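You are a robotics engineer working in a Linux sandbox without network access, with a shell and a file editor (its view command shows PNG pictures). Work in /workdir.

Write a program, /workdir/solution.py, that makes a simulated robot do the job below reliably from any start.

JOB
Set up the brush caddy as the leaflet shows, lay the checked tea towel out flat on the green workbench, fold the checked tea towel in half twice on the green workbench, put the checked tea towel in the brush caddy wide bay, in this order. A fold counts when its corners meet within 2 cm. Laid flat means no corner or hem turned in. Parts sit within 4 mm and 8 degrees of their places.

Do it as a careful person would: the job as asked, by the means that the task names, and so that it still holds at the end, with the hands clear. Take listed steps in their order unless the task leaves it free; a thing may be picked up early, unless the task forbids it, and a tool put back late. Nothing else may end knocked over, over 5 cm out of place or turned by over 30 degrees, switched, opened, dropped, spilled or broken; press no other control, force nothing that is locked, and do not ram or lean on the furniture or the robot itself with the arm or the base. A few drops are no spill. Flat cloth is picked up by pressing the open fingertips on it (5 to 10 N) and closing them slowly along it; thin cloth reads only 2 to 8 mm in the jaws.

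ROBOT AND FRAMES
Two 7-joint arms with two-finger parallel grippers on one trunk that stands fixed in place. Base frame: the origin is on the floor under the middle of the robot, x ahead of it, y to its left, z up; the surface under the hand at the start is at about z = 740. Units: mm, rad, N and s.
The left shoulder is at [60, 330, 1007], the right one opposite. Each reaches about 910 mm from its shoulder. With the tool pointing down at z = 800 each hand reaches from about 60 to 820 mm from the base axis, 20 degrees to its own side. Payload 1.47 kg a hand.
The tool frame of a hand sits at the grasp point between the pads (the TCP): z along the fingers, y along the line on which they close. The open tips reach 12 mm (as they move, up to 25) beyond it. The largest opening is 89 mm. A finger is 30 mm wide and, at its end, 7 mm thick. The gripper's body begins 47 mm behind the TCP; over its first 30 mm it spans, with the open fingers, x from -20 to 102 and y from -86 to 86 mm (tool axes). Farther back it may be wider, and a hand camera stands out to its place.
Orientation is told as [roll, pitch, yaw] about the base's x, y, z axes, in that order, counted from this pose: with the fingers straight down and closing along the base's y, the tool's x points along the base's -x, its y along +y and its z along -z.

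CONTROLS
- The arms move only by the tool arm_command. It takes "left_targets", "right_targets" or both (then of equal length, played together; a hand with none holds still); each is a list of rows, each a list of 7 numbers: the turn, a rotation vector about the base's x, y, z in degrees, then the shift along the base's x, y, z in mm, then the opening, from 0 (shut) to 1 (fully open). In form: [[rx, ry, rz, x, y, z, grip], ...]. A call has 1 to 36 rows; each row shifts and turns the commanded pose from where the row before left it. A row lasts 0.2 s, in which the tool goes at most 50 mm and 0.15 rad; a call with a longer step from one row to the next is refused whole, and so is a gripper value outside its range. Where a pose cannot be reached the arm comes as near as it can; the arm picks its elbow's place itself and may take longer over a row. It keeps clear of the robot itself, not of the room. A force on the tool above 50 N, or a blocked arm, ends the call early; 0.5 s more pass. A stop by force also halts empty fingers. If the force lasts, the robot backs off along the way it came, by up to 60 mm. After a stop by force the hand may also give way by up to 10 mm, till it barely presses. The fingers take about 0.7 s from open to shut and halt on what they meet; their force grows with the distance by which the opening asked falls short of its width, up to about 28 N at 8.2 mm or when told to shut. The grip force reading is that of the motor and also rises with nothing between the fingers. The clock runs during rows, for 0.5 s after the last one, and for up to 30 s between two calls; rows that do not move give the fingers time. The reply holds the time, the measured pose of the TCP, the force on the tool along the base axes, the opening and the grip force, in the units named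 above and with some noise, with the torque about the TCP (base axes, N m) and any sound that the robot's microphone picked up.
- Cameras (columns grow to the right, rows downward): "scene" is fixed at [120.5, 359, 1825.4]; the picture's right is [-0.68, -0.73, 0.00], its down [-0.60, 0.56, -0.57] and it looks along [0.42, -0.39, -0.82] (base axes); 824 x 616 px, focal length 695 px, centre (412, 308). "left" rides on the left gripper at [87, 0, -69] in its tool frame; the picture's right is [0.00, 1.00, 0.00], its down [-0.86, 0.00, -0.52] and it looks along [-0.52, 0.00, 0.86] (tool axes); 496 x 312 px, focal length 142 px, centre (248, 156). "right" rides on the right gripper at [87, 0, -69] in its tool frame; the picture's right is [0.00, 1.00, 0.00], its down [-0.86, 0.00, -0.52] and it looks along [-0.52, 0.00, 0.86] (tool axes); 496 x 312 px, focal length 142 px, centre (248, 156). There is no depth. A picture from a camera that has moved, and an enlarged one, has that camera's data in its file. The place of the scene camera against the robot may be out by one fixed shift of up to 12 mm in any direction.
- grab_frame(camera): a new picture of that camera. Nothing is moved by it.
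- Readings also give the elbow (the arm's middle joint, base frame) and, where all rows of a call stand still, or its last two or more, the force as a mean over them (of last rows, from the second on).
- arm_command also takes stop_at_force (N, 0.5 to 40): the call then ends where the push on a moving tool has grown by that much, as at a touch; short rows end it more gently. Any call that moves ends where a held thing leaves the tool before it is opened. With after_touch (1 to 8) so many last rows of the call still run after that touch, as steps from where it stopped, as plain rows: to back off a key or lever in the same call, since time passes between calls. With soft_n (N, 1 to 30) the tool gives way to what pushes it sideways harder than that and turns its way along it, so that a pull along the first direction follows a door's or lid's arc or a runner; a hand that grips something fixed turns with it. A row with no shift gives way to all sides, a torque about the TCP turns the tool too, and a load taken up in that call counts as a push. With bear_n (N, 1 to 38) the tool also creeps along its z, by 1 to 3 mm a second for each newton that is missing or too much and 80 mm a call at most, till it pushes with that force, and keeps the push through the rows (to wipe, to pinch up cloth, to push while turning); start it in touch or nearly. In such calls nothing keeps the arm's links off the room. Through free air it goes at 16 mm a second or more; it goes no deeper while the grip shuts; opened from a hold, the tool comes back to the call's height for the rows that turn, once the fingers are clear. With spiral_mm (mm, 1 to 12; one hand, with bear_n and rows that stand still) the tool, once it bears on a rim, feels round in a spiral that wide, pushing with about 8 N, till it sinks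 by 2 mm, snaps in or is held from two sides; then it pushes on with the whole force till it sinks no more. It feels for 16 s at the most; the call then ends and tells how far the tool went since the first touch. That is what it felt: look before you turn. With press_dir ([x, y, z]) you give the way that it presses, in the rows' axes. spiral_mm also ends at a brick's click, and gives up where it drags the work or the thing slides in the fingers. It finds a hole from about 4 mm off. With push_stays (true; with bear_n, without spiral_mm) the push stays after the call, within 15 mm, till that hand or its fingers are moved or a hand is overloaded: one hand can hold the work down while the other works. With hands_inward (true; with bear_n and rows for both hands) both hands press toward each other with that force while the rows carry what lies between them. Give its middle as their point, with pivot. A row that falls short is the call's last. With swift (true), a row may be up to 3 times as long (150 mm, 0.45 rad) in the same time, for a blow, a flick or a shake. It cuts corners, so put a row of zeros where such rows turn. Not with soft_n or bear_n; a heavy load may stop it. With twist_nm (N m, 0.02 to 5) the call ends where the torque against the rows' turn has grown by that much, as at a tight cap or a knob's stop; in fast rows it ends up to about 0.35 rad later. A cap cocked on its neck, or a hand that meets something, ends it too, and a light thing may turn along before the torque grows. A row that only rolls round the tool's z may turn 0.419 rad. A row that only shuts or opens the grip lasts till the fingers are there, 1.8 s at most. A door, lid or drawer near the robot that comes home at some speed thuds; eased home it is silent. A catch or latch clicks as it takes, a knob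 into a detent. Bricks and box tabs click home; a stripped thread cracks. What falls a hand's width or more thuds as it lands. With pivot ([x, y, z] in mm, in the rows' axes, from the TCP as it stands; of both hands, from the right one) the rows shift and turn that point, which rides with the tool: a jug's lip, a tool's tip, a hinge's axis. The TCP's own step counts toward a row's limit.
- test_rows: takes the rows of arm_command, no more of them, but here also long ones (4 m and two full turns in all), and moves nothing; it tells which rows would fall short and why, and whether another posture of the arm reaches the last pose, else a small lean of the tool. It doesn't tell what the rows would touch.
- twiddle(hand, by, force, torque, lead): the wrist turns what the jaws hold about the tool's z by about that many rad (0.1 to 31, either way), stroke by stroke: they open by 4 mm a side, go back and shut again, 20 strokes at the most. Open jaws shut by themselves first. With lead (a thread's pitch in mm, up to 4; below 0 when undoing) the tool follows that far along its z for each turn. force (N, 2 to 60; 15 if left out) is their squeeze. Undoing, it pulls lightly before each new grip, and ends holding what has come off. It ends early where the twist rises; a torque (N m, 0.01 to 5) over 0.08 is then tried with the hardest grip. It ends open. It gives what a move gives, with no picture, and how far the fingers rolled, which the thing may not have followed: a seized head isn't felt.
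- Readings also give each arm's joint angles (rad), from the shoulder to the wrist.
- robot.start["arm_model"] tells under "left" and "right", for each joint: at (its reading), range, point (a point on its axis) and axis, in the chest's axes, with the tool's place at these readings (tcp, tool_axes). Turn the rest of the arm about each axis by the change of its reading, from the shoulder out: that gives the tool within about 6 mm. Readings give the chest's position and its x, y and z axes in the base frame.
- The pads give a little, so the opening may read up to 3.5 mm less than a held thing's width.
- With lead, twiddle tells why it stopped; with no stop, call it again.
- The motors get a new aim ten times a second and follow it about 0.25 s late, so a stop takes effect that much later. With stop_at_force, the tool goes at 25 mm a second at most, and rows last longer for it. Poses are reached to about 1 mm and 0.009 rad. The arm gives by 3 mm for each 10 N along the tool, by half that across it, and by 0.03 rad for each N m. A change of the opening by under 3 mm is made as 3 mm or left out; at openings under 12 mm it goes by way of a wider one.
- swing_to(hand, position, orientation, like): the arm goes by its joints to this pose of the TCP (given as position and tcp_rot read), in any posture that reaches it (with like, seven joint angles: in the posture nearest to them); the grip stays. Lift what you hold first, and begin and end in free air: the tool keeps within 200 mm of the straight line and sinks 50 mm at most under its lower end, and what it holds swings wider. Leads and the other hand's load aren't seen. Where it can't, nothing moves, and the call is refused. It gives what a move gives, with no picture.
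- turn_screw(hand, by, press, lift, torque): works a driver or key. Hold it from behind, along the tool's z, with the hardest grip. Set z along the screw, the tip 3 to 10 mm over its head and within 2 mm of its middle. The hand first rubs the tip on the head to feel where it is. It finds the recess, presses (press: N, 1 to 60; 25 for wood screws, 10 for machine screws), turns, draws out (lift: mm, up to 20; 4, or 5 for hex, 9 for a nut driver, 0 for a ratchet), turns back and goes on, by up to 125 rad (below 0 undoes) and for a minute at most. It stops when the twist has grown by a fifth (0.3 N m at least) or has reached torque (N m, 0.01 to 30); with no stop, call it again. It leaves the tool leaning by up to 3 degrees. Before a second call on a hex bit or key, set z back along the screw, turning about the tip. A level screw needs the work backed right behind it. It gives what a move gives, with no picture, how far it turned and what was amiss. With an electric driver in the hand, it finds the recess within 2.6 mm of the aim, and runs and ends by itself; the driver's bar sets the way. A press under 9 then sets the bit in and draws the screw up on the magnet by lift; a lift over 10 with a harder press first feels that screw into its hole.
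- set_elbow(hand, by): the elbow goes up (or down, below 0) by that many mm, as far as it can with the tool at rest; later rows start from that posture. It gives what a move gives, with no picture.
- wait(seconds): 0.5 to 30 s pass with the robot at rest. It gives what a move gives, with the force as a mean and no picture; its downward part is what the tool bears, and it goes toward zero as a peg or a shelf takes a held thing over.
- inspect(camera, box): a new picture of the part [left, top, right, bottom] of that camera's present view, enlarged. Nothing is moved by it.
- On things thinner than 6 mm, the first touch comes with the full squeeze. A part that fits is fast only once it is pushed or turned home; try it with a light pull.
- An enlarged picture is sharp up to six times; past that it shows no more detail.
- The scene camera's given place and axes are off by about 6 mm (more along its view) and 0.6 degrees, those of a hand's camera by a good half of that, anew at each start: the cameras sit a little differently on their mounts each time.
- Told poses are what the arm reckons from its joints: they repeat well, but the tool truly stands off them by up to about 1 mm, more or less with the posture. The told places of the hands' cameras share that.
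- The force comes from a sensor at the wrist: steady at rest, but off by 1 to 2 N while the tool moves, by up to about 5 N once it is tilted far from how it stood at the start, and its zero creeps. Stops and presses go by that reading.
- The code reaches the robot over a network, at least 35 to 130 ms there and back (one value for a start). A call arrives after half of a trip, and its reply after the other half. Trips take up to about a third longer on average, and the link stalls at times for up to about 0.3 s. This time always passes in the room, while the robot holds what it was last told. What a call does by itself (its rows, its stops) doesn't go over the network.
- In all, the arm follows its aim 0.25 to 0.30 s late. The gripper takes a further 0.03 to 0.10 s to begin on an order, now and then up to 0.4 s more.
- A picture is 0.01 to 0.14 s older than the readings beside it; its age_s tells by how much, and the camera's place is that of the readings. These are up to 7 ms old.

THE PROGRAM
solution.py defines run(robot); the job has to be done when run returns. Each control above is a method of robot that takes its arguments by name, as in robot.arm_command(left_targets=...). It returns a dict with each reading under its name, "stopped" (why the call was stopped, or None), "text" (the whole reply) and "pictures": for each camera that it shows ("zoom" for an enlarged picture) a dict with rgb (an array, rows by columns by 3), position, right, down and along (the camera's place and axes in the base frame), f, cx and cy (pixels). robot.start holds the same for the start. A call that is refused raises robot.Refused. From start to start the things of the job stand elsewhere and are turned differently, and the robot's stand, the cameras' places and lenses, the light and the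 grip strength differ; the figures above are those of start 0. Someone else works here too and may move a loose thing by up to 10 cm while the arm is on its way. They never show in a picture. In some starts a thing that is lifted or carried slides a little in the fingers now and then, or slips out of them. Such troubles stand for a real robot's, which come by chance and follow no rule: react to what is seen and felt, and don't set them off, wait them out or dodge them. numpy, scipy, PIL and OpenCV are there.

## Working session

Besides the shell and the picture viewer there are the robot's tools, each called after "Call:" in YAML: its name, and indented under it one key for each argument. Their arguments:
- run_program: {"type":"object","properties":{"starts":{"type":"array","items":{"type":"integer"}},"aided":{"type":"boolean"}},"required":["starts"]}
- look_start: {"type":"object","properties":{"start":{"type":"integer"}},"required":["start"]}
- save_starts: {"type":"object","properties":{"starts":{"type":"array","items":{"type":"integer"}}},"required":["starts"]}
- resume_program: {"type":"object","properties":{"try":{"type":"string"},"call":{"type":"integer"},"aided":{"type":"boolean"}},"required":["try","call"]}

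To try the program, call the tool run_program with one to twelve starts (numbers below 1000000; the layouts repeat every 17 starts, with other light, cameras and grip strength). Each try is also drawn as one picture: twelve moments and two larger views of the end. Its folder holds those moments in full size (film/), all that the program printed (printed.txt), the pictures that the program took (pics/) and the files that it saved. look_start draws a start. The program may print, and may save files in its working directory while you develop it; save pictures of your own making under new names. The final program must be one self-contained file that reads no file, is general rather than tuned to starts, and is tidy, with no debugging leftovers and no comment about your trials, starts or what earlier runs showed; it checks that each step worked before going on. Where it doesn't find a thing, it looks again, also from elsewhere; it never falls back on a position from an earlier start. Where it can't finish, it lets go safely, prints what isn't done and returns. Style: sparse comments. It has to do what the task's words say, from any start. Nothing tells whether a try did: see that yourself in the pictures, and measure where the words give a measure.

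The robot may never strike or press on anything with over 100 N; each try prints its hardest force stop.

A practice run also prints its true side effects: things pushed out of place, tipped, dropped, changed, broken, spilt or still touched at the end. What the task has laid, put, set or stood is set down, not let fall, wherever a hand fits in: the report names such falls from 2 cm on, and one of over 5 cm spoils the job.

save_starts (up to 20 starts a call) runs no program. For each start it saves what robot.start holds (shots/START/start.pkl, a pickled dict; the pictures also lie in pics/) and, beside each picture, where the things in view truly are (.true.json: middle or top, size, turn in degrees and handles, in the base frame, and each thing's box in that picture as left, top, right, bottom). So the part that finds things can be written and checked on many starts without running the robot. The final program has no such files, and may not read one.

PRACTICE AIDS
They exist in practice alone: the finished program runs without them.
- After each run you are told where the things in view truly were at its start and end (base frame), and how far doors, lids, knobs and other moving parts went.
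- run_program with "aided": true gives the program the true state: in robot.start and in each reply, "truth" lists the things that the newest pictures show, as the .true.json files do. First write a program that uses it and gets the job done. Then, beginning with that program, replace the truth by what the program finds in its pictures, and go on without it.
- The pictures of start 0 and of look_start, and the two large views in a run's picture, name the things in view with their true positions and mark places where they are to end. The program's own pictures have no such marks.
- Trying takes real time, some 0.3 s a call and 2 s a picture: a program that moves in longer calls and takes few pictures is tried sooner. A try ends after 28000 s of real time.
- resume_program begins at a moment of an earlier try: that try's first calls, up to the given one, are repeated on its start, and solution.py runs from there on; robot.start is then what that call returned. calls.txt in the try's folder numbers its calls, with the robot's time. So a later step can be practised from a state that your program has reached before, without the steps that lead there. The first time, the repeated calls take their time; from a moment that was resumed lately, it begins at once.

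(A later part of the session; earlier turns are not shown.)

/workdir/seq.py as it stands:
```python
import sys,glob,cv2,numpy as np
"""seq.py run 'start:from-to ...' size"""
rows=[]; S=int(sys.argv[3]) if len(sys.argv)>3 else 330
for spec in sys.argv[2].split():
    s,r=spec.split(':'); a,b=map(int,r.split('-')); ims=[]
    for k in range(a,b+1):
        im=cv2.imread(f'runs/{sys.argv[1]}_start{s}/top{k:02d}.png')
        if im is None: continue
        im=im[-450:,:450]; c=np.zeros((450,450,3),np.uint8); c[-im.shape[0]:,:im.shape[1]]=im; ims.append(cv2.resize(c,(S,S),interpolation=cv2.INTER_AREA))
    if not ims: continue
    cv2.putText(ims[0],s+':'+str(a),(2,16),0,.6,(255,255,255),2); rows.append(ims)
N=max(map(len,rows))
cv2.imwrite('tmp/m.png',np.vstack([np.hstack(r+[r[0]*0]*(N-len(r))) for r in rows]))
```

View /workdir/tmp/m.png

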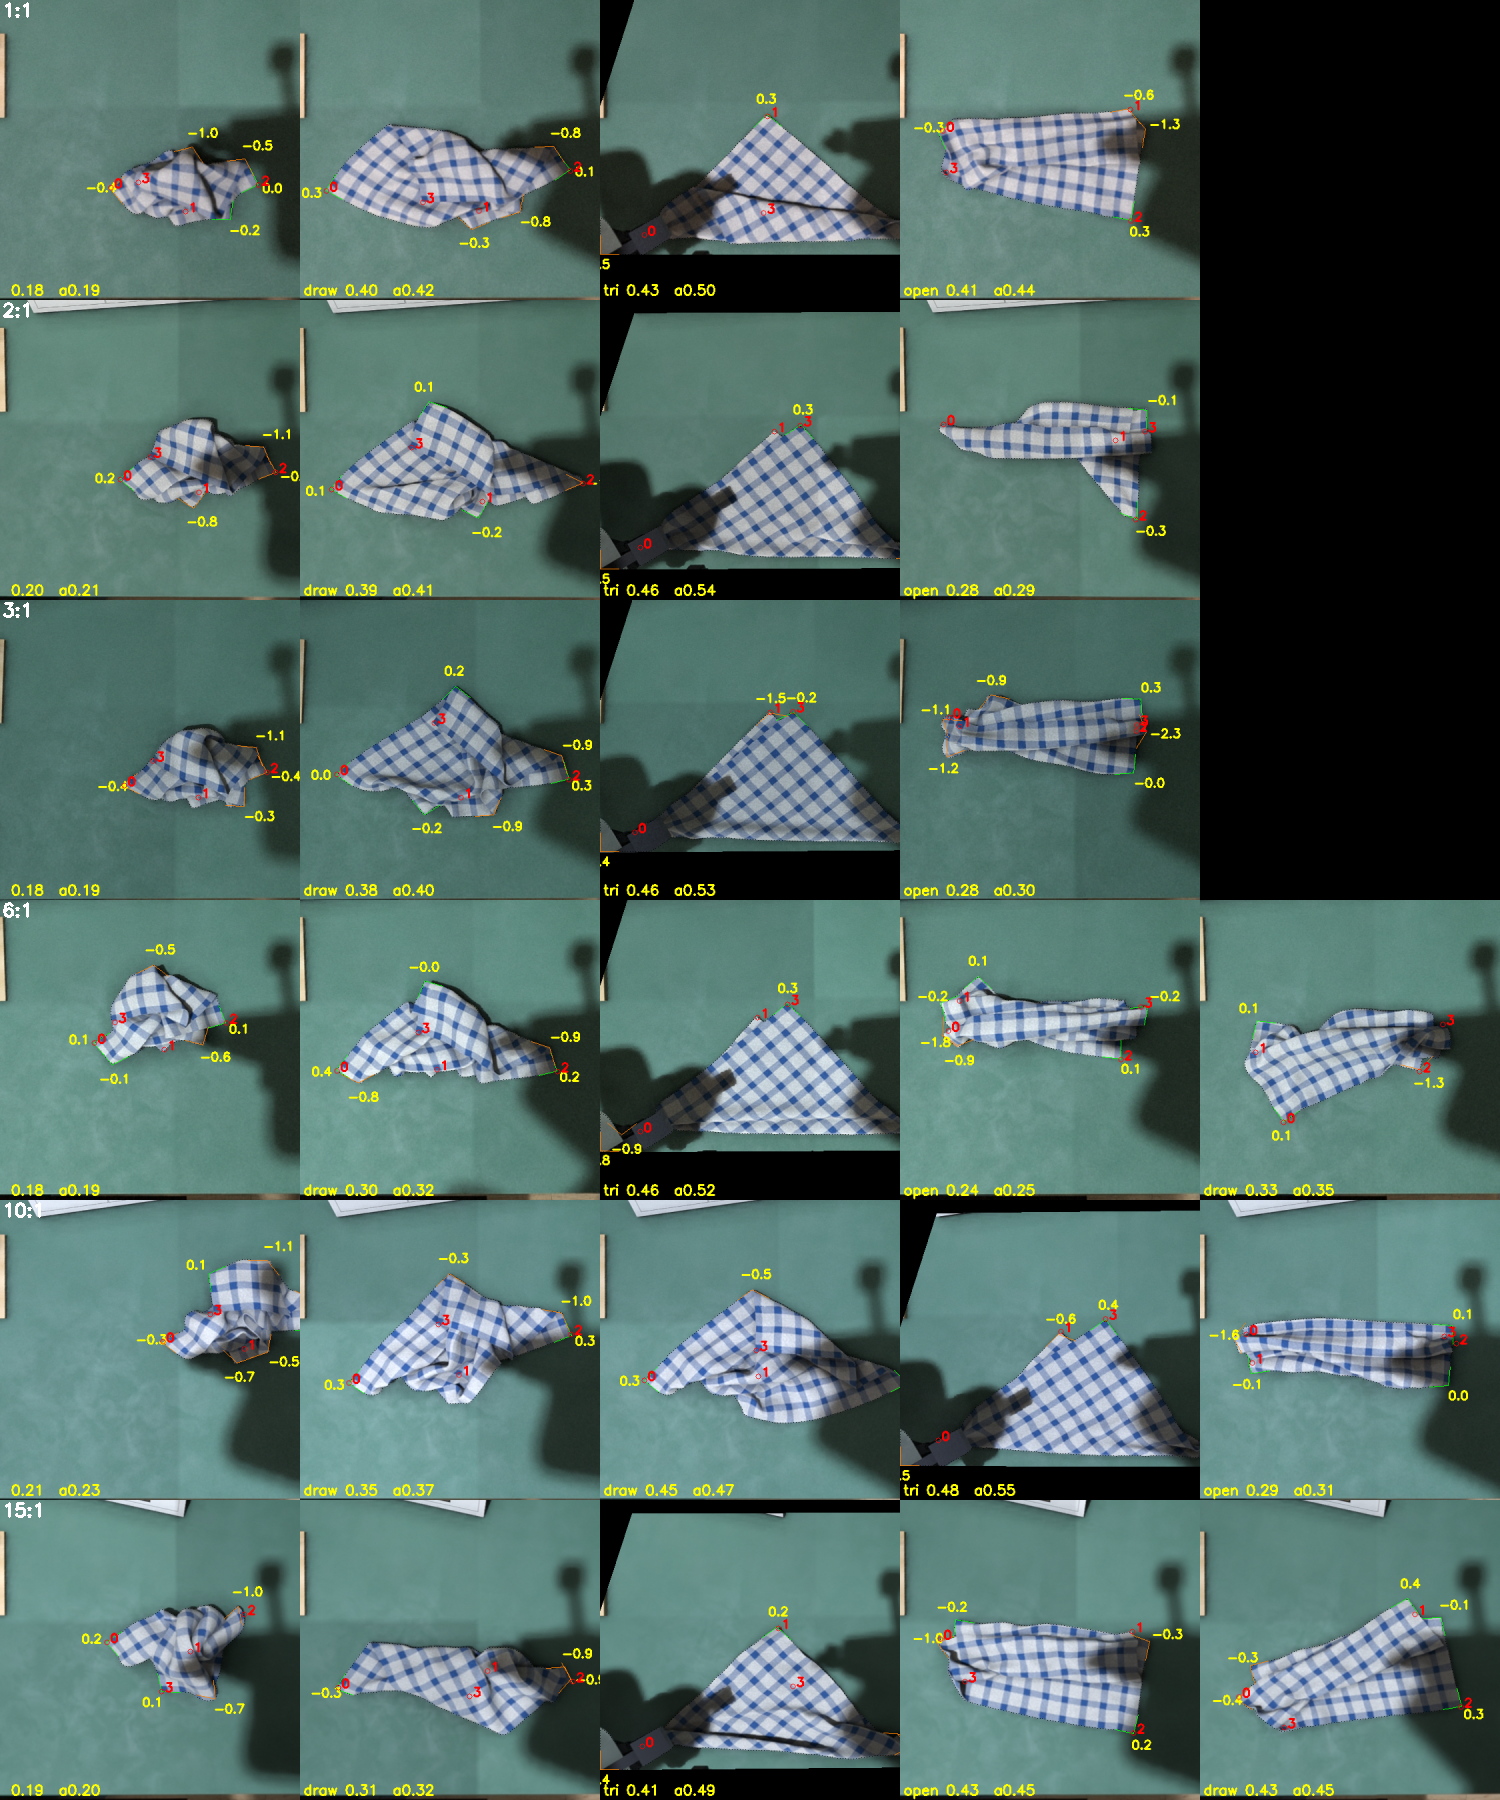

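```bash
cd /workdir; cat src/10_kin.py; sed -n 1,149p src/20_motion.py; head -c 1500 runs/079_start2/calls.txt; ls exp | tr '\n' ' '; grep -l test_rows exp/*.py
```

```text
# ---------------------------------------------------------------- kinematics

JOINT_ROOM = np.array([0.2, 0.2, 0.2, 0.62, 0.3, 0.2, 0.2])


class Chain:
    """Forward and inverse kinematics of one arm, in the base frame."""

    def __init__(self, start, side):
        model = start["arm_model"][side]
        axes, origin = np.array(start["chest axes"]).T, np.array(start["chest position"])
        self.zero = np.array(model["at"])
        self.low, self.high = np.array(model["range"]).T
        self.points = np.array(model["point"]) @ axes.T + origin
        self.axes = np.array([unit(a) for a in model["axis"]]) @ axes.T
        self.tcp = axes @ np.array(model["tcp"]) + origin
        self.frame = axes @ np.array(model["tool_axes"]).T
        self.shoulder = self.points[0]
        self.sign = np.sign(self.axes[0][2])

    def forward(self, q):
        R, t = np.eye(3), np.zeros(3)
        points, axes = np.zeros((7, 3)), np.zeros((7, 3))
        for i in range(7):
            points[i], axes[i] = R @ self.points[i] + t, R @ self.axes[i]
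            step = cv2.Rodrigues(axes[i] * (q[i] - self.zero[i]))[0]
            R, t = step @ R, step @ (t - points[i]) + points[i]
        return R @ self.tcp + t, R @ self.frame, points, axes

    def track(self, q, p, R, rounds=40, swivel=0.0):
        """Joint angles near q for a pose, with the elbow kept up; None if it is out of reach."""
        q = np.array(q, float)
        for n in range(rounds):
            now, frame, points, axes = self.forward(q)
            error = np.r_[(p - now) / 300, cv2.Rodrigues(R @ frame.T)[0].ravel()]
            if n > 2 and norm(error) < 0.003:
                return q
            J = np.vstack([np.cross(axes, now - points).T / 300, axes.T])
            inverse = J.T @ np.linalg.inv(J @ J.T + 1e-3 * np.eye(6))
            step = inverse @ error
            if n < 6:
                step -= (np.eye(7) - inverse @ J)[:, 2] * 0.4 * (q[2] - swivel)
            q += step * min(1.0, 0.4 / max(np.abs(step).max(), 1e-9))
        return None

    def posture(self, p, R, swivel=0.0):
        """The elbow-up posture for a pose, whatever the joint limits; None if it is out of reach."""
        q = np.array([self.sign * np.radians(heading(p - self.shoulder)), 0.0, 0, 1.7, 0, 1.2, 0])
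        q[6] -= self.sign * np.radians(wrap(split_pose(R)[1] - split_pose(self.forward(q)[1])[1]))
        q = self.track(q, p, R, 60, swivel)
        if q is not None:
            q[[4, 6]] = wrap(q[[4, 6]], 2 * np.pi)
        return q

    def solve(self, p, R, swivel=0.0):
        """The same, but only if it leaves every joint some room."""
        q = self.posture(np.asarray(p, float), R, swivel)
        if q is None or np.any(q < self.low + JOINT_ROOM) or np.any(q > self.high - np.minimum(JOINT_ROOM, 0.3)):
            return None
        return q


# ---------------------------------------------------------------- motion

class Hand:
    """One arm with its gripper and camera."""

    def __init__(self, rig, side):
        self.rig, self.side = rig, side
        self.chain = Chain(rig.reply, side)
        self.grip = FULL_OPENING if self.opening > 85 else self.opening
        self.grip = 0.0 if self.read("grip_force") > 15 else self.grip  # DEV
        self.lens = Lens()

    def read(self, name):
        return self.rig.reply[f"{self.side}_{name}"]

    @property
    def p(self):
        return np.array(self.read("position"), float)

    @property
    def R(self):
        return Rotation.from_euler("xyz", self.read("tcp_rot")).as_matrix() @ TOOL_DOWN

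    @property
    def tip(self):
        return self.p + TIP * self.R[:, 2]

    @property
    def yaw(self):
        return split_pose(self.R)[1]

    @property
    def q(self):
        return np.array(self.read("joint angles"), float)

    @property
    def opening(self):
        return float(self.read("opening"))

    @property
    def force(self):
        return np.array(self.rig.reply.get(f"{self.side}_mean force", self.read("wrist_force")), float)

    @property
    def moment(self):
        return np.array(self.read("moment"), float)

    def bearing(self, p):
        return heading(np.asarray(p)[:2] - self.chain.shoulder[:2])

    def reaches(self, p, R):
        return self.chain.solve(np.asarray(p, float), R) is not None

    def leaning(self, p, R, pivot, rise=0.0):
        """The pose leant about a pivot just enough to reach it, and that much higher; unchanged if no lean helps."""
        axis = at(-perp(direction(self.bearing(pivot))), 0)
        far = norm(pivot[:2] - self.chain.shoulder[:2]) > 450
        for angle in range(0, 67, 3) if far else range(0, -43, -3):
            lean = turn(axis, angle)
            pose = pivot + lean @ (p - pivot), lean @ R
            if self.reaches(*pose) and (not rise or self.reaches(pose[0] + rise * UP, pose[1])):
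                return pose
        return p, R

    def pose(self, p, yaw, rise=0.0):
        """A pose at p with the fingers down, as nearly as the arm's reach allows."""
        p = np.asarray(p, float)
        return self.leaning(p, tool(yaw), p, rise)

    def tip_pose(self, tip, R, rise=0.0):
        """The pose that has the fingertips at a place, leant as far as the arm's reach needs."""
        return self.leaning(tip - TIP * R[:, 2], R, tip, rise)

    def allows(self, p, yaw):
        """The yaw nearest to the one given that the wrist can take at p."""
        off = wrap(yaw - self.bearing(p))
        return yaw - off + np.copysign(max(abs(off), 24), off)

    def leg(self, start, end, q, speed, spin):
        """Poses along a straight line, turning the way round that the wrist allows."""
        (p0, R0), (p1, R1) = start, end
        (lean0, yaw0), (lean1, yaw1) = split_pose(R0), split_pose(R1)
        short = wrap(yaw1 - yaw0)
        best = None
        for swing in (short, short - np.copysign(360, short)):
            angle = abs(swing) + np.degrees(norm(lean1 - lean0))
            n = max(1, int(np.ceil(max(norm(p1 - p0) / speed, angle / spin) - 1e-6)))
            poses = [(p0 + (p1 - p0) * s, join_pose(lean0 + (lean1 - lean0) * s, yaw0 + swing * s))
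                     for s in np.arange(1, n + 1) / n]
            now, slack = q, 1.0
            for pose in poses:
                after = self.chain.track(now, *pose)
                now = now if after is None else after
                slack = min(slack, np.pi - 0.09 - np.abs(now[[4, 6]]).max())
            if best is None or slack > max(best[0] + 0.05, -0.02):
                best = slack, poses, now
            if slack > -0.02:
                break
        return best[1], best[2]

    def path(self, *stops, speed=45.0, spin=8.0):
        """The poses, row by row, through the stops: points, or (point, orientation) pairs."""
        poses, q = [(self.p, self.R)], self.chain.posture(self.p, self.R)
        if q is None:
            q = self.q
        q[6] = self.q[6] + wrap(q[6] - self.q[6], 2 * np.pi)
        for stop in stops:
            p, R = stop if isinstance(stop, tuple) else (stop, poses[-1][1])
            more, q = self.leg(poses[-1], (np.asarray(p, float), R), q, speed, spin)
            poses += more
        return poses

    def rows(self, *stops, speed=45.0, spin=8.0, grip=None):
        if grip is not None:
            self.grip = grip
        poses = self.path(*stops, speed=speed, spin=spin)
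        return [self.row(b[0] - a[0], np.degrees(rotvec(b[1] @ a[1].T))) for a, b in zip(poses, poses[1:])]

    def row(self, shift=(0, 0, 0), spin=(0, 0, 0)):
        return [*map(float, spin), *map(float, shift), float(np.clip(self.grip / FULL_OPENING, 0, 1))]

    def play(self, rows, **options):
        return self.rig.play({self: rows}, **options)

    def move(self, *stops, speed=45.0, spin=8.0, grip=None, **options):
        return self.play(self.rows(*stops, speed=speed, spin=spin, grip=grip), **options)

    def travel(self, p, R):
        """Goes to a pose in free air, by a swing of the whole arm where straight rows will not do."""
        self.move((p, R))
        if abs(self.q[2]) > 0.6:
            self.raise_elbow()
        if not self.is_at(p, R):
            self.move((p, R))
        if not self.is_at(p, R):
            self.move(self.leaning(at(self.p, max(self.p[2], BENCH + 280)), self.R, self.p))
            self.swing(*self.leaning(at(p, max(p[2], BENCH + 280)), R, p))
            self.move((p, R))
        if not self.is_at(p, R):
            raise Failed(f"the {self.side} hand did not get to its place")

    def raise_elbow(self):
        try:
            self.rig.reply = self.rig.robot.set_elbow(hand=self.side, by=200)
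        except self.rig.robot.Refused as e:
            log("elbow refused", e)  # DEV
            return
        log_reply(self.rig.reply, {self: []}, {"elbow": self.q.tolist()})  # DEV

1 0.8 s arm_command
2 6.7 s arm_command
3 12.3 s arm_command
4 12.3 s inspect
5 12.5 s inspect
6 12.5 s inspect
7 12.6 s inspect
8 13.4 s arm_command
9 15.6 s arm_command
10 17.2 s arm_command
11 17.2 s inspect
12 17.3 s inspect
13 17.3 s inspect
14 17.4 s inspect
15 18.8 s arm_command
16 20.2 s set_elbow
17 20.3 s inspect
18 25.9 s arm_command
19 26.0 s inspect
20 26.0 s inspect
21 26.1 s inspect
22 26.1 s inspect
23 33.8 s arm_command
24 35.1 s set_elbow
25 35.2 s inspect
26 38.4 s arm_command
27 38.4 s inspect
28 39.3 s arm_command
29 39.3 s inspect
30 42.6 s arm_command
31 44.1 s set_elbow
32 44.2 s inspect
33 45.2 s arm_command
34 49.6 s arm_command
35 55.0 s arm_command
36 55.0 s inspect
37 58.5 s arm_command
38 58.5 s inspect
39 60.0 s arm_command
40 60.0 s inspect
41 63.8 s arm_command
42 63.9 s inspect
43 78.1 s arm_command
44 80.3 s arm_command
45 80.3 s inspect
46 81.3 s arm_command
47 83.2 s arm_command
48 84.9 s arm_command
49 86.1 s arm_command
50 88.0 s arm_command
51 91.7 s arm_command
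52 93.3 s arm_command
53 93.3 s inspect
54 94.3 s arm_command
55 95.7 s arm_command
56 97.3 s arm_command
57 98.3 s arm_command
58 99.2 s arm_command
59 101.7 s arm_command
60 102.5 s arm_command
61 102.5 s inspect
62 103.3 s arm_command
63 105.2 s arm_command
64 107.0 s arm_command
65 108.2 s arm_command
66 109.2 s arm_command
67 113.0 s arm_command
68 114.0 s arm_command
69 114.0 s inspect
70 114.8 s arm_command
71 116.6 s arm_command
72 118.1 s arm_command
73 119.7 s arm_comma1.py a2.py base0.py c2.py common.py e1.py e2.py f0.py f1.py g0.py g1.py g2.py g3.py h0.py h1.py k1.py k2.py leaf.json s1.py s2.py t1.py t10.py t11.py t2.py t3.py t4.py t5.py t6.py t7.py t8.py t9.py u0.py u1.py v1.py v2.py v3.py w0.py exp/w0.py
```

```bash
cd /workdir; for s in 1 2 3 6 10 15; do grep -h "other arm" runs/079_start$s/log.txt | grep " l " | cut -c1-100,150-260; done;  grep -h "other arm" runs/079_start{0,4,7,8,13,14}/log.txt | cut -c1-260; cat runs/078*/printed.txt | cut -c1-400
```

```text
   . 559.8 rt800 l 17 [191.9, -263.3, 983.2] y90 l25 j3 -0.7 F [-0.4, -0.1, -1.1] g 2.4 25.4  left hn: row 12 (row 12: the arm would meet the other arm; short by 15.0 mm and 0.0 rad)
   . 682.9 rt1085 l 17 [203.5, -262.9, 1085.8] y90 l24 j3 -0.3 F [-0.7, 0.8, -1.2] g 3.2 9.6  left hn: row 8 (row 8: the arm would meet the other arm; short by 12.0 mm and 0.035 rad)
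   . 774.5 rt1333 l 18 [191.3, -263.2, 977.0] y90 l25 j3 0.0 F [-0.7, -0.3, -1.2] g 1.6 24.7  left hn: row 13 (row 13: the arm would meet the other arm; short by 9.0 mm and 0.0 rad)
   . 517.2 rt735 l 17 [188.3, -262.7, 968.0] y90 l25 j3 0.6 F [0.2, -1.0, -0.2] g 2.4 17.9  left han row 13 (row 13: the arm would meet the other arm; short by 29.0 mm and 0.0 rad)
   . 633.9 rt1030 l 17 [189.0, -263.5, 1028.3] y90 l25 j3 0.6 F [0.0, -0.6, -0.4] g 3.6 24.8  left hn: row 11 (row 11: the arm would meet the other arm; short by 29.0 mm and 0.0 rad)
   . 722.4 rt1256 l 18 [197.9, -262.2, 1085.1] y90 l24 j3 0.6 F [-0.2, -2.8, -0.3] g 2.1 24.7  left an: row 9 (row 9: the arm would meet the other arm; short by 8.0 mm and 0.017 rad)
   . 529.8 rt752 l 17 [191.7, -263.5, 1045.7] y90 l25 j3 0.5 F [-0.4, 0.6, 0.1] g 1.6 28.2  left han row 10 (row 10: the arm would meet the other arm; short by 18.0 mm and 0.0 rad)
   . 616.1 rt967 l 18 [192.4, -263.4, 972.6] y90 l25 j3 0.6 F [-0.2, 0.3, 0.4] g 3.2 27.1  left handrow 13 (row 13: the arm would meet the other arm; short by 4.0 mm and 0.0 rad)
   . 728.2 rt1293 l 17 [200.2, -262.6, 1086.0] y90 l24 j3 0.7 F [-0.5, -0.2, 0.4] g 3.5 4.8  left ha: row 8 (row 8: the arm would meet the other arm; short by 8.0 mm and 0.017 rad)
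   . 639.1 rt862 l 17 [185.6, -262.3, 1024.2] y90 l25 j3 0.5 F [-0.1, 0.4, -0.2] g 2.9 5.3  left han row 11 (row 11: the arm would meet the other arm; short by 27.0 mm and 0.0 rad)
   . 724.5 rt1069 l 18 [185.7, -263.3, 972.4] y90 l25 j3 0.5 F [-0.2, -0.5, -0.3] g 3.6 9.2  left ha: row 13 (row 13: the arm would meet the other arm; short by 4.0 mm and 0.0 rad)
   . 564.7 rt771 l 17 [191.8, -262.9, 1033.6] y90 l25 j3 0.6 F [0.0, 0.4, 0.5] g 2.6 27.2  left handrow 10 (row 10: the arm would meet the other arm; short by 6.0 mm and 0.0 rad)
   . 693.2 rt1103 l 17 [193.4, -262.6, 1083.4] y90 l25 j3 0.7 F [-0.3, -0.3, 0.8] g 1.9 24.3  left hn: row 9 (row 9: the arm would meet the other arm; short by 27.0 mm and 0.0 rad)
   . 820.0 rt1438 l 17 [192.6, -263.0, 966.3] y90 l25 j3 0.6 F [0.0, 0.1, 0.6] g 6.4 6.0  left hand ow 13 (row 13: the arm would meet the other arm; short by 28.0 mm and 0.0 rad)
   . 522.6 rt742 l 17 [185.6, -263.6, 976.4] y90 l25 j3 0.3 F [0.0, -0.3, -0.6] g 2.5 24.5  left han row 12 (row 12: the arm would meet the other arm; short by 7.0 mm and 0.0 rad)
   . 646.3 rt1063 l 17 [203.9, -262.7, 1085.9] y90 l23 j3 0.5 F [0.1, -0.4, -0.5] g 2.5 25.7  left hn: row 8 (row 8: the arm would meet the other arm; short by 18.0 mm and 0.035 rad)
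   . 773.4 rt1438 l 17 [197.2, -262.9, 1085.4] y90 l24 j3 0.6 F [0.0, 0.2, -1.0] g 2.8 7.1  left han row 8 (row 8: the arm would meet the other arm; short by 11.0 mm and 0.017 rad)
65/115 25 ['325:ok', '250:ok', '180:ok', '120:ok', '60:ok']
65/115 35 ['325:ok', '250:ok', '180:ok', '120:ok', '60:ok']
90/90 25 ['325:ok', '250:ok', '180:ok', '120:ok', '60:ok']
90/90 35 ['325:ok', '250:ok', '180:ok', '120:ok', '60:ok']
90/270 25 ['325:ok', '250:ok', '180:ok', '120:ok', '60:ok']
90/270 35 ['325:ok', '250:ok', '180:ok', '120:ok', '60:ok']
tri 25 ['240:ok', '150:ok', '60:ok']
fold2 -105 25 ['165:ok', '110:ok', '60:ok']
fold2 -105 35 ['165:ok', '110:ok', '60:ok']
fold2 -75 25 ['165:short: row 4 (row 4: the arm*', '110:ok', '60:ok']
fold2 -75 35 ['165:ok', '110:ok', '60:ok']
fold2 -135 25 ['165:ok', '110:ok', '60:ok']
fold2 -135 35 ['165:ok', '110:ok', '60:ok']
left hand would fall short: row 1 (row 1: the arm would meet the other arm; short by 31.0 mm and 0.0 rad; no clear posture reaches the last pose from here; it does with the tool turned by [-0.052, 0.454, -0.262] rad about the base axes)
```

```bash
cd /workdir; for d in runs/076_start8 runs/077_start14 runs/079_start14 runs/079_start0; do echo == $d; sed -n '/MARK spin/,/quarters/p' $d/log.txt | grep -E "^(PINCH|SPY|TOWEL)|bear_n|stop_at" | tail -n 12 | cut -c1-150; done; python3 seq.py 079 "0:6-9 13:7-10 14:7-10" 450
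```

```text
== runs/076_start8
   . 844.4 rt289 l 2 [423.3, -298.9, 766.7] y90 l3 j3 0.3 F [0.9, 0.0, 1.2] g 0.0 20.3 {'stop_at_force': 2.5} stopped in row 2 (left hand): the force 
   . 850.1 rt304 r 2 [319.0, -489.9, 767.3] y180 l0 j3 0.0 F [0.2, 0.1, 1.7] g 0.0 22.7 {'stop_at_force': 2.5} stopped in row 2 (right hand): the forc
   . 855.5 rt321 l 24 [347.0, -351.8, 766.5] y-180 l6 j3 0.0 F [0.3, 2.0, 4.6] g 0.0 19.7 {'bear_n': 4, 'press_dir': [0, 0, -1]} 
   . 855.5 rt321 r 24 [537.8, -451.7, 766.9] y-90 l0 j3 0.2 F [-1.1, -0.7, 4.4] g 0.0 22.7 {'bear_n': 4, 'press_dir': [0, 0, -1]} 
TOWEL [[590, -472, 751], [294, -480, 741], [287, -479, 742], [565, -459, 743]] 0.5 753.0 [296.0, 7.0, 279.0, 29.0]
   . 874.6 rt340 r 1 [437.2, -454.2, 767.8] y91 l10 j3 0.6 F [0.0, 0.5, 1.7] g 49.6 0.1 {'stop_at_force': 2.5} stopped in row 1 (right hand): the forc
   . 877.2 rt348 r 9 [440.1, -455.2, 770.1] y91 l10 j3 0.6 F [1.8, -0.2, 9.7] g 4.8 18.5 {'bear_n': 9, 'press_dir': [0, 0, -1]} 
PINCH right [440.1, -451.2, 746.9] 91.21 9.8 4.8 18.5
   . 884.4 rt371 l 1 [434.8, -340.9, 768.6] y91 l30 j3 0.2 F [0.3, 0.1, 0.7] g 49.9 0.0 {'stop_at_force': 2.5} stopped in row 1 (left hand): the force
   . 892.4 rt395 l 9 [435.9, -343.9, 770.0] y91 l31 j3 0.2 F [-0.4, 0.5, 9.5] g 6.8 6.4 {'bear_n': 9, 'press_dir': [0, 0, -1]} 
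PINCH left [436.3, -355.9, 749.8] 90.76 30.72 6.8 6.4
SPY quarters 28 [[416, -474, 766], [400, -465, 766], [400, -474, 771], [412, -462, 802]] 0.06 [18, 17, 38, 10, 38, 35] 4.0 4.0
== runs/077_start14
   . 990.6 rt1870 r 7 [479.9, -452.0, 766.9] y93 l10 j3 0.6 F [0.0, 0.0, 8.8] g 50.7 1.1 {'bear_n': 9, 'press_dir': [0, 0, -1]} 
   . 993.9 rt1875 r 1 [479.6, -452.1, 768.0] y94 l10 j3 0.6 F [0.0, -0.6, 2.3] g 50.1 0.2 {'stop_at_force': 2.5} stopped in row 1 (right hand): the fo
   . 997.8 rt1889 r 9 [481.3, -452.5, 769.7] y94 l10 j3 0.6 F [1.0, -1.0, 8.1] g 9.9 26.8 {'bear_n': 9, 'press_dir': [0, 0, -1]} 
PINCH right [481.1, -448.6, 746.5] 93.9 9.63 9.9 26.8
   . 1002.9 rt1907 r 7 [481.7, -452.1, 766.7] y94 l10 j3 0.6 F [0.8, 0.1, 7.7] g 50.4 0.7 {'bear_n': 9, 'press_dir': [0, 0, -1]} 
   . 1006.2 rt1913 r 1 [480.0, -452.8, 767.1] y94 l10 j3 0.6 F [-0.2, -0.4, 2.0] g 56.1 0.1 {'stop_at_force': 2.5} stopped in row 1 (right hand): the 
   . 1010.4 rt1930 r 10 [482.8, -453.4, 769.0] y94 l10 j3 0.6 F [2.3, -0.2, 10.3] g 3.9 24.8 {'bear_n': 11, 'press_dir': [0, 0, -1]} 
PINCH right [482.8, -449.5, 745.8] 93.52 9.59 3.9 24.8
   . 1017.5 rt1951 l 1 [472.6, -350.3, 769.5] y93 l30 j3 0.3 F [0.1, -1.0, 0.9] g 49.5 0.1 {'stop_at_force': 2.5} stopped in row 1 (left hand): the fo
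   . 1025.9 rt1977 l 9 [475.5, -350.9, 770.9] y94 l30 j3 0.3 F [1.6, -1.2, 9.0] g 8.4 4.5 {'bear_n': 9, 'press_dir': [0, 0, -1]} 
PINCH left [476.5, -362.7, 750.6] 93.56 30.37 8.4 4.5
SPY quarters 138 [[447, -465, 756], [458, -474, 800], [469, -470, 762], [449, -463, 761]] 0.07 [46, 23, 6, 40, 42, 21] 3.3 3.6
== runs/079_start14
TOWEL [[320, -476, 741], [324, -477, 742], [638, -473, 746], [635, -473, 745]] 0.5 749.0 [4.0, 314.0, 3.0, 315.0]
   . 706.3 rt1119 r 1 [478.5, -448.5, 768.0] y93 l10 j3 0.2 F [0.1, -0.3, 2.0] g 50.1 0.0 {'stop_at_force': 2.5} stopped in row 1 (right hand): the fo
   . 710.2 rt1132 r 9 [480.4, -449.3, 769.4] y93 l10 j3 0.2 F [0.3, -0.7, 9.2] g 9.9 27.5 {'bear_n': 9, 'press_dir': [0, 0, -1]} 
PINCH right [480.3, -445.3, 746.3] 93.19 9.92 9.9 27.5
   . 714.8 rt1150 r 7 [479.5, -448.7, 766.6] y93 l10 j3 0.2 F [-0.7, 0.2, 7.9] g 50.7 1.0 {'bear_n': 9, 'press_dir': [0, 0, -1]} 
   . 718.1 rt1158 r 1 [478.2, -448.5, 767.8] y93 l10 j3 0.2 F [0.0, -0.8, 1.8] g 50.4 0.1 {'stop_at_force': 2.5} stopped in row 1 (right hand): the fo
   . 721.7 rt1171 r 9 [479.6, -449.3, 769.3] y93 l10 j3 0.2 F [0.8, -0.7, 9.5] g 3.6 18.5 {'bear_n': 9, 'press_dir': [0, 0, -1]} 
PINCH right [479.4, -445.3, 746.2] 93.49 9.91 3.6 18.5
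   . 730.4 rt1202 l 1 [472.4, -348.3, 768.6] y93 l30 j3 0.2 F [0.0, -1.0, 0.8] g 50.4 0.1 {'stop_at_force': 2.5} stopped in row 1 (left hand): the for
   . 734.0 rt1220 l 9 [474.7, -349.2, 770.0] y93 l30 j3 0.2 F [0.8, 1.4, 9.1] g 3.6 20.5 {'bear_n': 9, 'press_dir': [0, 0, -1]} 
PINCH left [475.5, -361.1, 749.7] 93.04 30.48 3.6 20.5
SPY quarters 102 [[460, -457, 755], [458, -464, 772], [463, -476, 773], [469, -457, 758]] 0.06 [18, 26, 9, 13, 19, 25] 3.6 3.6
== runs/079_start0
TOWEL [[281, -480, 742], [286, -480, 750], [598, -473, 749], [598, -473, 742]] 0.5 750.0 [9.0, 312.0, 7.0, 317.0]
   . 693.7 rt1062 r 1 [439.5, -449.6, 767.6] y93 l10 j3 0.2 F [-0.1, -0.1, 1.8] g 49.9 0.6 {'stop_at_force': 2.5} stopped in row 1 (right hand): the f
   . 697.7 rt1077 r 9 [440.3, -450.8, 769.2] y93 l10 j3 0.2 F [-1.2, 0.4, 9.4] g 7.7 18.3 {'bear_n': 9, 'press_dir': [0, 0, -1]} 
PINCH right [440.0, -446.7, 746.1] 93.12 9.97 7.7 18.3
   . 701.9 rt1091 r 7 [440.4, -450.4, 766.4] y93 l10 j3 0.2 F [-0.2, 1.2, 8.8] g 50.4 0.6 {'bear_n': 9, 'press_dir': [0, 0, -1]} 
   . 705.3 rt1098 r 1 [439.9, -450.0, 767.7] y93 l10 j3 0.2 F [0.1, -0.3, 1.5] g 49.7 0.3 {'stop_at_force': 2.5} stopped in row 1 (right hand): the fo
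   . 709.3 rt1113 r 9 [442.2, -451.7, 768.4] y93 l10 j3 0.2 F [1.8, -0.4, 9.7] g 4.1 28.2 {'bear_n': 9, 'press_dir': [0, 0, -1]} 
PINCH right [442.1, -447.6, 745.3] 92.85 10.09 4.1 28.2
   . 718.2 rt1152 l 1 [433.0, -350.9, 769.3] y93 l30 j3 0.2 F [0.3, 0.0, 0.5] g 50.4 0.6 {'stop_at_force': 2.5} stopped in row 1 (left hand): the forc
   . 722.8 rt1174 l 9 [436.5, -352.3, 770.4] y93 l31 j3 0.2 F [1.5, 0.2, 8.5] g 2.9 28.0 {'bear_n': 9, 'press_dir': [0, 0, -1]} 
PINCH left [437.5, -364.3, 750.2] 93.19 30.89 2.9 28.0
SPY quarters 99 [[400, -463, 758], [398, -467, 776], [440, -486, 780], [412, -468, 758]] 0.08 [19, 51, 13, 46, 23, 40] 2.9 3.6
```

View /workdir/tmp/m.png

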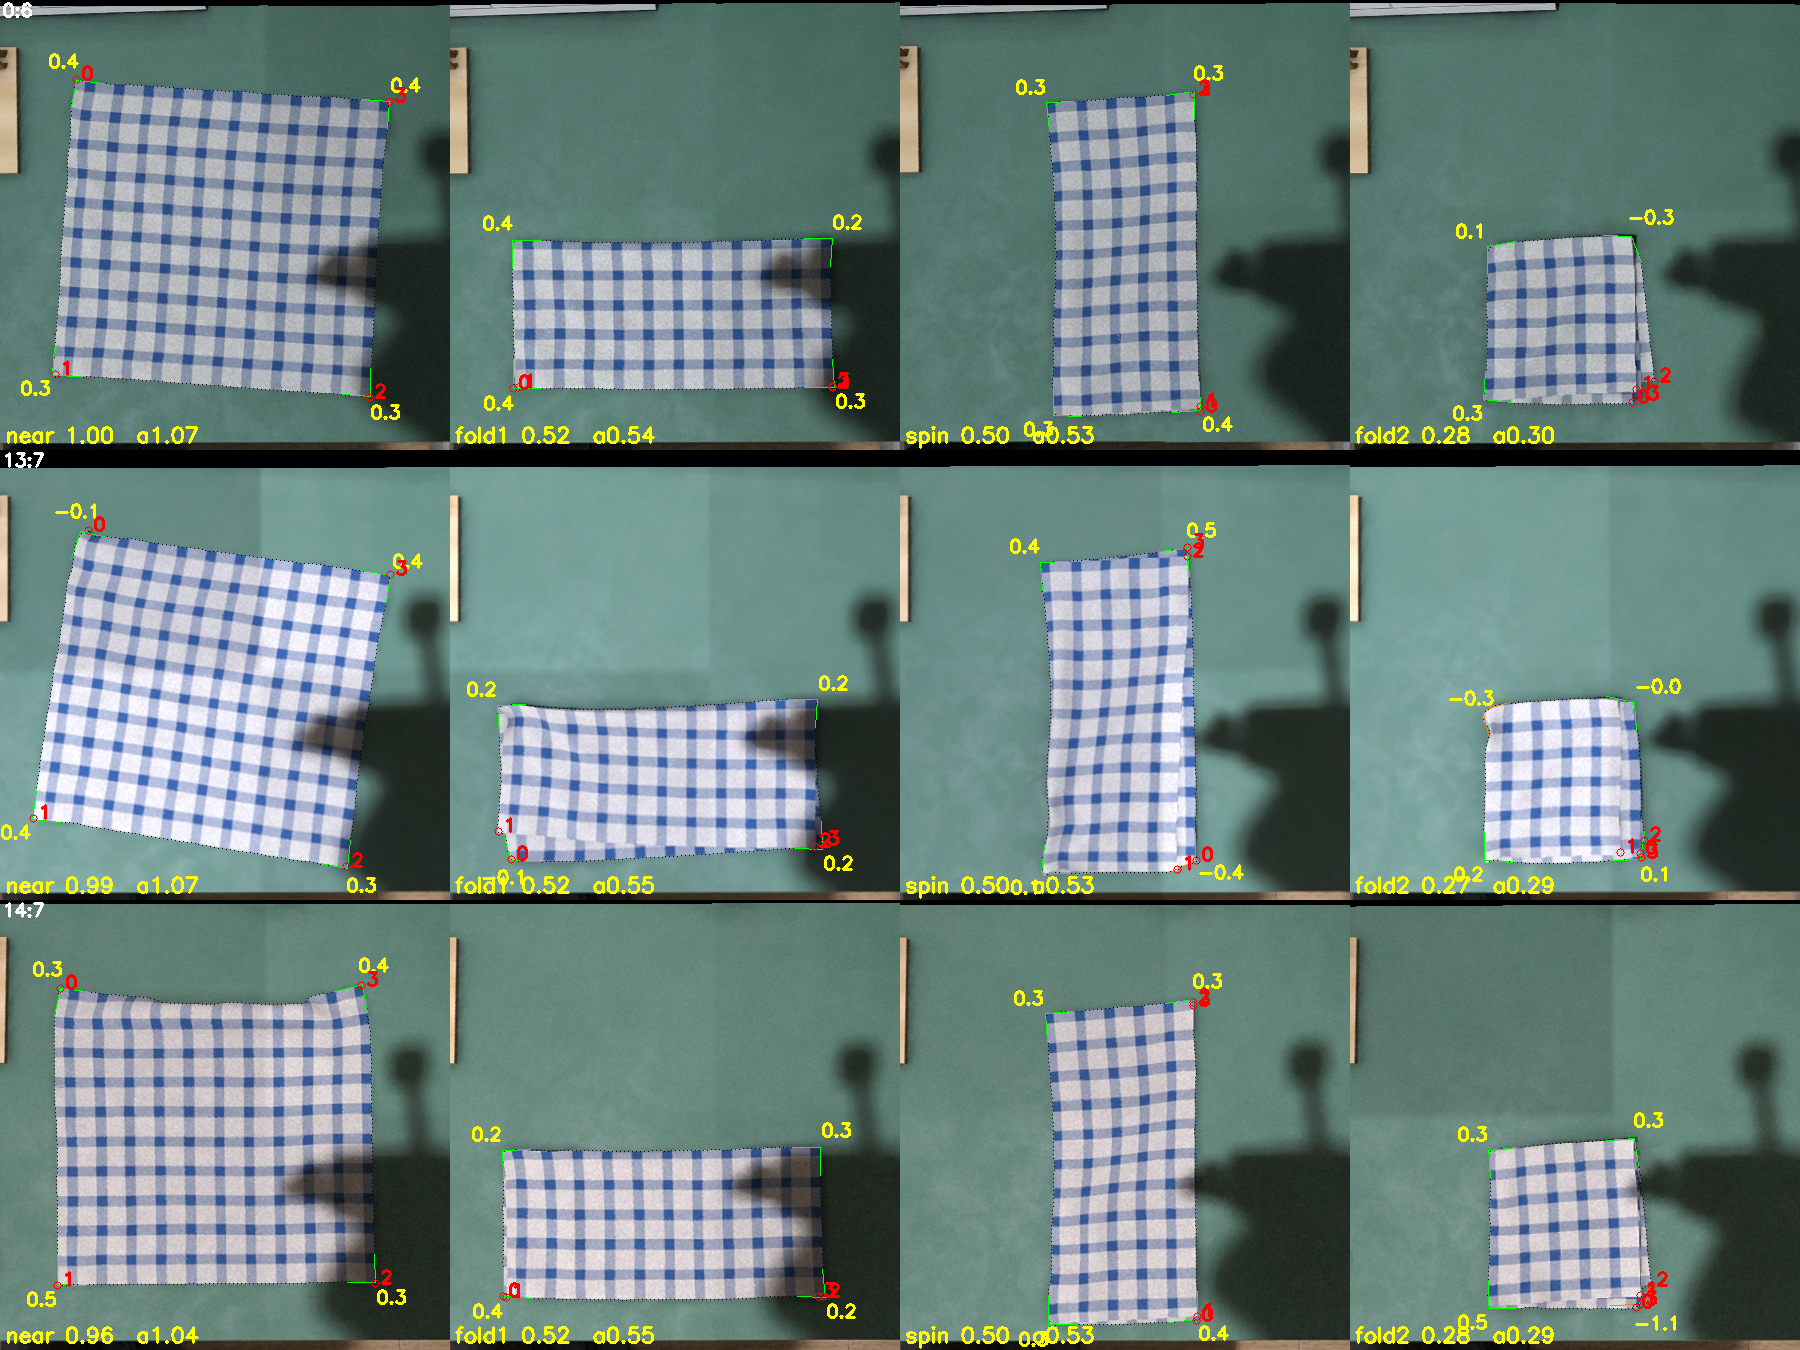

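```bash
cd /workdir; sed -n '/MARK fold1/,/MARK spin/p' runs/079_start13/log.txt | grep -vE "^DUET" | cut -c1-170 | head -40; cat exp/w0.py; for s in 0 13 14; do awk '/MARK fold2/{print prev; exit} /^   \. /{prev=$2}' runs/079_start$s/log.txt; done; grep -n " 68[0-9]\.[0-9] s" runs/079_start0/calls.txt
```

```text
MARK fold1
CARRY 850.0 100.0
   . 632.1 rt959 r 12 [471.5, -531.4, 866.1] y-99 l0 j3 0.1 F [-0.1, -0.4, 0.4] g 42.4 0.0  
   . 632.9 rt959 r 1 [471.8, -531.3, 866.3] y-98 l0 j3 0.1 F [-0.1, -0.3, 0.5] g 42.4 0.1  
   . 634.1 rt960 r 2 [470.1, -531.4, 778.3] y-98 l0 j3 0.1 F [0.0, -0.4, 0.4] g 42.4 0.0  
   . 635.6 rt963 r 1 [470.6, -531.6, 765.9] y-98 l0 j3 0.1 F [-0.1, -0.5, 1.6] g 42.4 0.0 {'stop_at_force': 2.5} stopped in row 1 (right hand): the force on the tool chan
   . 638.8 rt970 r 8 [472.1, -532.1, 766.5] y-98 l0 j3 0.1 F [0.0, -0.4, 5.5] g 2.4 27.9 {'bear_n': 6.0, 'press_dir': [0, 0, -1]} 
PINCH right [472.1, -532.1, 743.0] -98.49 0.11 2.4 27.9
   . 639.6 rt972 r 1 [470.1, -531.0, 773.2] y-98 l0 j3 0.1 F [0.3, -0.5, 0.4] g 2.4 27.8  
CARRY 850.0 100.0
   . 642.9 rt981 l 9 [513.0, -252.0, 866.2] y82 l12 j3 0.3 F [-0.2, 0.0, 0.5] g 41.6 0.0  
   . 644.5 rt986 l 1 [512.2, -252.9, 865.1] y81 l12 j3 0.3 F [-0.1, 0.2, 0.6] g 41.6 0.1  
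   . 645.6 rt989 l 2 [511.4, -260.2, 779.4] y82 l12 j3 0.3 F [0.2, 0.0, 1.5] g 41.6 0.1  
   . 647.0 rt994 l 1 [511.2, -260.5, 768.1] y82 l12 j3 0.3 F [0.0, 0.2, 1.5] g 41.6 0.1 {'stop_at_force': 2.5} stopped in row 1 (left hand): the force on the tool changed
   . 655.2 rt1016 l 8 [510.8, -261.4, 768.9] y82 l12 j3 0.3 F [-0.8, -0.2, 5.9] g 6.8 4.5 {'bear_n': 6.0, 'press_dir': [0, 0, -1]} 
PINCH left [510.3, -266.3, 745.9] 81.59 11.99 6.8 4.5
   . 656.5 rt1019 l 1 [510.5, -260.2, 773.5] y82 l12 j3 0.3 F [-0.4, -0.8, 0.6] g 2.0 27.9  
   . 658.5 rt1025 l 6 [453.8, -260.3, 945.1] y90 l6 j3 0.3 F [0.2, -0.1, 0.8] g 2.0 27.5  
   . 658.5 rt1025 r 6 [454.7, -519.1, 945.3] y-90 l0 j3 0.1 F [0.0, -0.3, 0.1] g 2.4 27.6  
   . 659.6 rt1029 l 2 [451.3, -258.3, 944.9] y90 l15 j3 0.3 F [-0.2, 0.0, 0.5] g 2.0 28.4  
   . 659.6 rt1029 r 2 [454.9, -519.1, 945.4] y-90 l0 j3 0.1 F [0.1, -0.3, 0.4] g 2.4 28.4  
   . 661.4 rt1034 r 5 [455.2, -539.5, 945.0] y-90 l0 j3 0.1 F [0.1, 1.9, 0.3] g 2.4 27.5 {'stop_at_force': 3} stopped in row 2 (right hand): the force on the tool changed
   . 662.3 rt1036 r 1 [455.6, -531.9, 945.3] y-90 l0 j3 0.1 F [0.3, -0.5, 0.2] g 2.4 28.1  
SPAN 268.52
SPY halves 92 [[468, -248, 768], [460, -239, 796], [456, -546, 786], [462, -556, 788]] 0.09 [30, 299, 309, 307, 317, 12] 2.0 2.4
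   . 665.6 rt1049 l 13 [284.4, -264.1, 822.2] y90 l25 j3 0.4 F [0.2, -0.2, 0.9] g 2.0 28.0  
   . 665.6 rt1049 r 13 [284.7, -531.4, 821.5] y-90 l25 j3 -0.0 F [0.0, -0.2, 0.4] g 2.4 28.0  
SPY drawn 93 [[273, -244, 649], [277, -234, 678], [263, -547, 670], [268, -553, 666]] 0.12 [31, 304, 310, 313, 319, 9] 2.0 2.4
   . 668.8 rt1061 l 11 [477.6, -260.9, 773.4] y90 l5 j3 0.2 F [0.1, 0.0, 3.2] g 2.0 27.5  
   . 668.8 rt1061 r 11 [478.8, -530.5, 772.9] y-90 l5 j3 0.1 F [-0.1, -0.5, 0.5] g 2.4 28.1  
SPY drawn 94 [[331, -241, 741], [359, -228, 742], [344, -544, 748], [346, -552, 741]] 0.5 [31, 303, 311, 316, 324, 11] 2.0 2.4
   . 672.1 rt1067 r 6 [483.3, -531.2, 871.8] y-90 l5 j3 0.1 F [0.0, -0.4, 0.3] g 36.4 0.0  
   . 672.1 rt1067 l 6 [478.4, -255.8, 871.9] y90 l5 j3 0.3 F [0.0, 0.0, 0.5] g 36.0 0.0  
   . 674.1 rt1069 l 3 [471.5, -246.3, 988.7] y89 l10 j3 0.3 F [0.1, 0.1, 0.5] g 36.0 0.0  
   . 676.9 rt1070 l 7 [400.0, 38.7, 1060.7] y110 l0 j3 0.2 F [0.1, 0.2, 0.4] g 36.0 0.0  
   . 677.9 rt1071 r 1 [482.2, -531.5, 889.7] y-90 l5 j3 0.1 F [0.0, -0.5, 0.3] g 36.4 0.0  
   . 681.3 rt1074 r 14 [405.4, -443.6, 1102.5] y-180 l13 j3 0.2 F [-0.1, -0.3, 0.4] g 88.8 0.0  
TOWEL [[331, -241, 741], [359, -228, 743], [344, -544, 748], [346, -552, 741]] 0.52 754.0 [31.0, 316.0, 11.0, 311.0]
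SAY fold1 324 158 0.52 [31, 303, 311, 316, 324, 11] [1, 3, 8, 1]
MARK spin
@guard
def run(robot):
    rig=Rig(robot); S=Scene(rig); S.front,S.left_edge=203.,197.; T=Towel(S); T.home=np.array([262.,-245]); L,H=T.left,T.right
    def test(name,grips,span,heights,aside=-18,backs=(25,)):
        for back in backs:
            out=[]
            for h in heights:
                stop=T.pair(grips,span,203-25-262,h,back,aside); rows={}
                for hand,(tip,R) in zip((L,H),stop):
                    p,R=hand.tip_pose(tip,R); rows[hand.side+'_targets']=[hand.row((p-hand.p)/4,np.degrees(rotvec(R@hand.R.T))/4)]*4
                t=robot.test_rows(**rows)['text']; out.append('%d:%s'%(h,t[t.find('short'):][:28].replace('\n',' ')+('*' if 'meet' in t else '') if 'short' in t else 'ok'))
            print(name,back,out)
    def go(grips,span,aside=-18):
        for hand,(tip,R) in reversed(list(zip((L,H),T.pair(grips,span,60,325,10,aside)))): hand.grip=0; hand.travel(*hand.tip_pose(tip,R))
    for grips,span,name in (((tool(65),tool(115)),220,'65/115'),((tool(90),tool(90)),220,'90/90'),((tool(90),tool(270)),255,'90/270')):
        go(grips,span); test(name,grips,span,(325,250,180,120,60),backs=(25,35))
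    test('tri',(tool(90),tool(270)),380,(240,150,60))
    grips=(tool(90,-30),tool(90,10)); go(grips,96,-105)
    for aside in (-105,-75,-135): test('fold2 %d'%aside,grips,96,(165,110,60),aside,(25,35))
    print(robot.test_rows(left_targets=[L.row([-200,0,0])])['text'][:400])
683.8
712.2
696.3
438:438 680.5 s arm_command
439:439 683.8 s arm_command
440:440 683.8 s inspect
441:441 683.9 s inspect
442:442 684.0 s inspect
443:443 684.0 s inspect
444:444 687.5 s arm_command
445:445 688.4 s set_elbow
446:446 689.2 s arm_command
```

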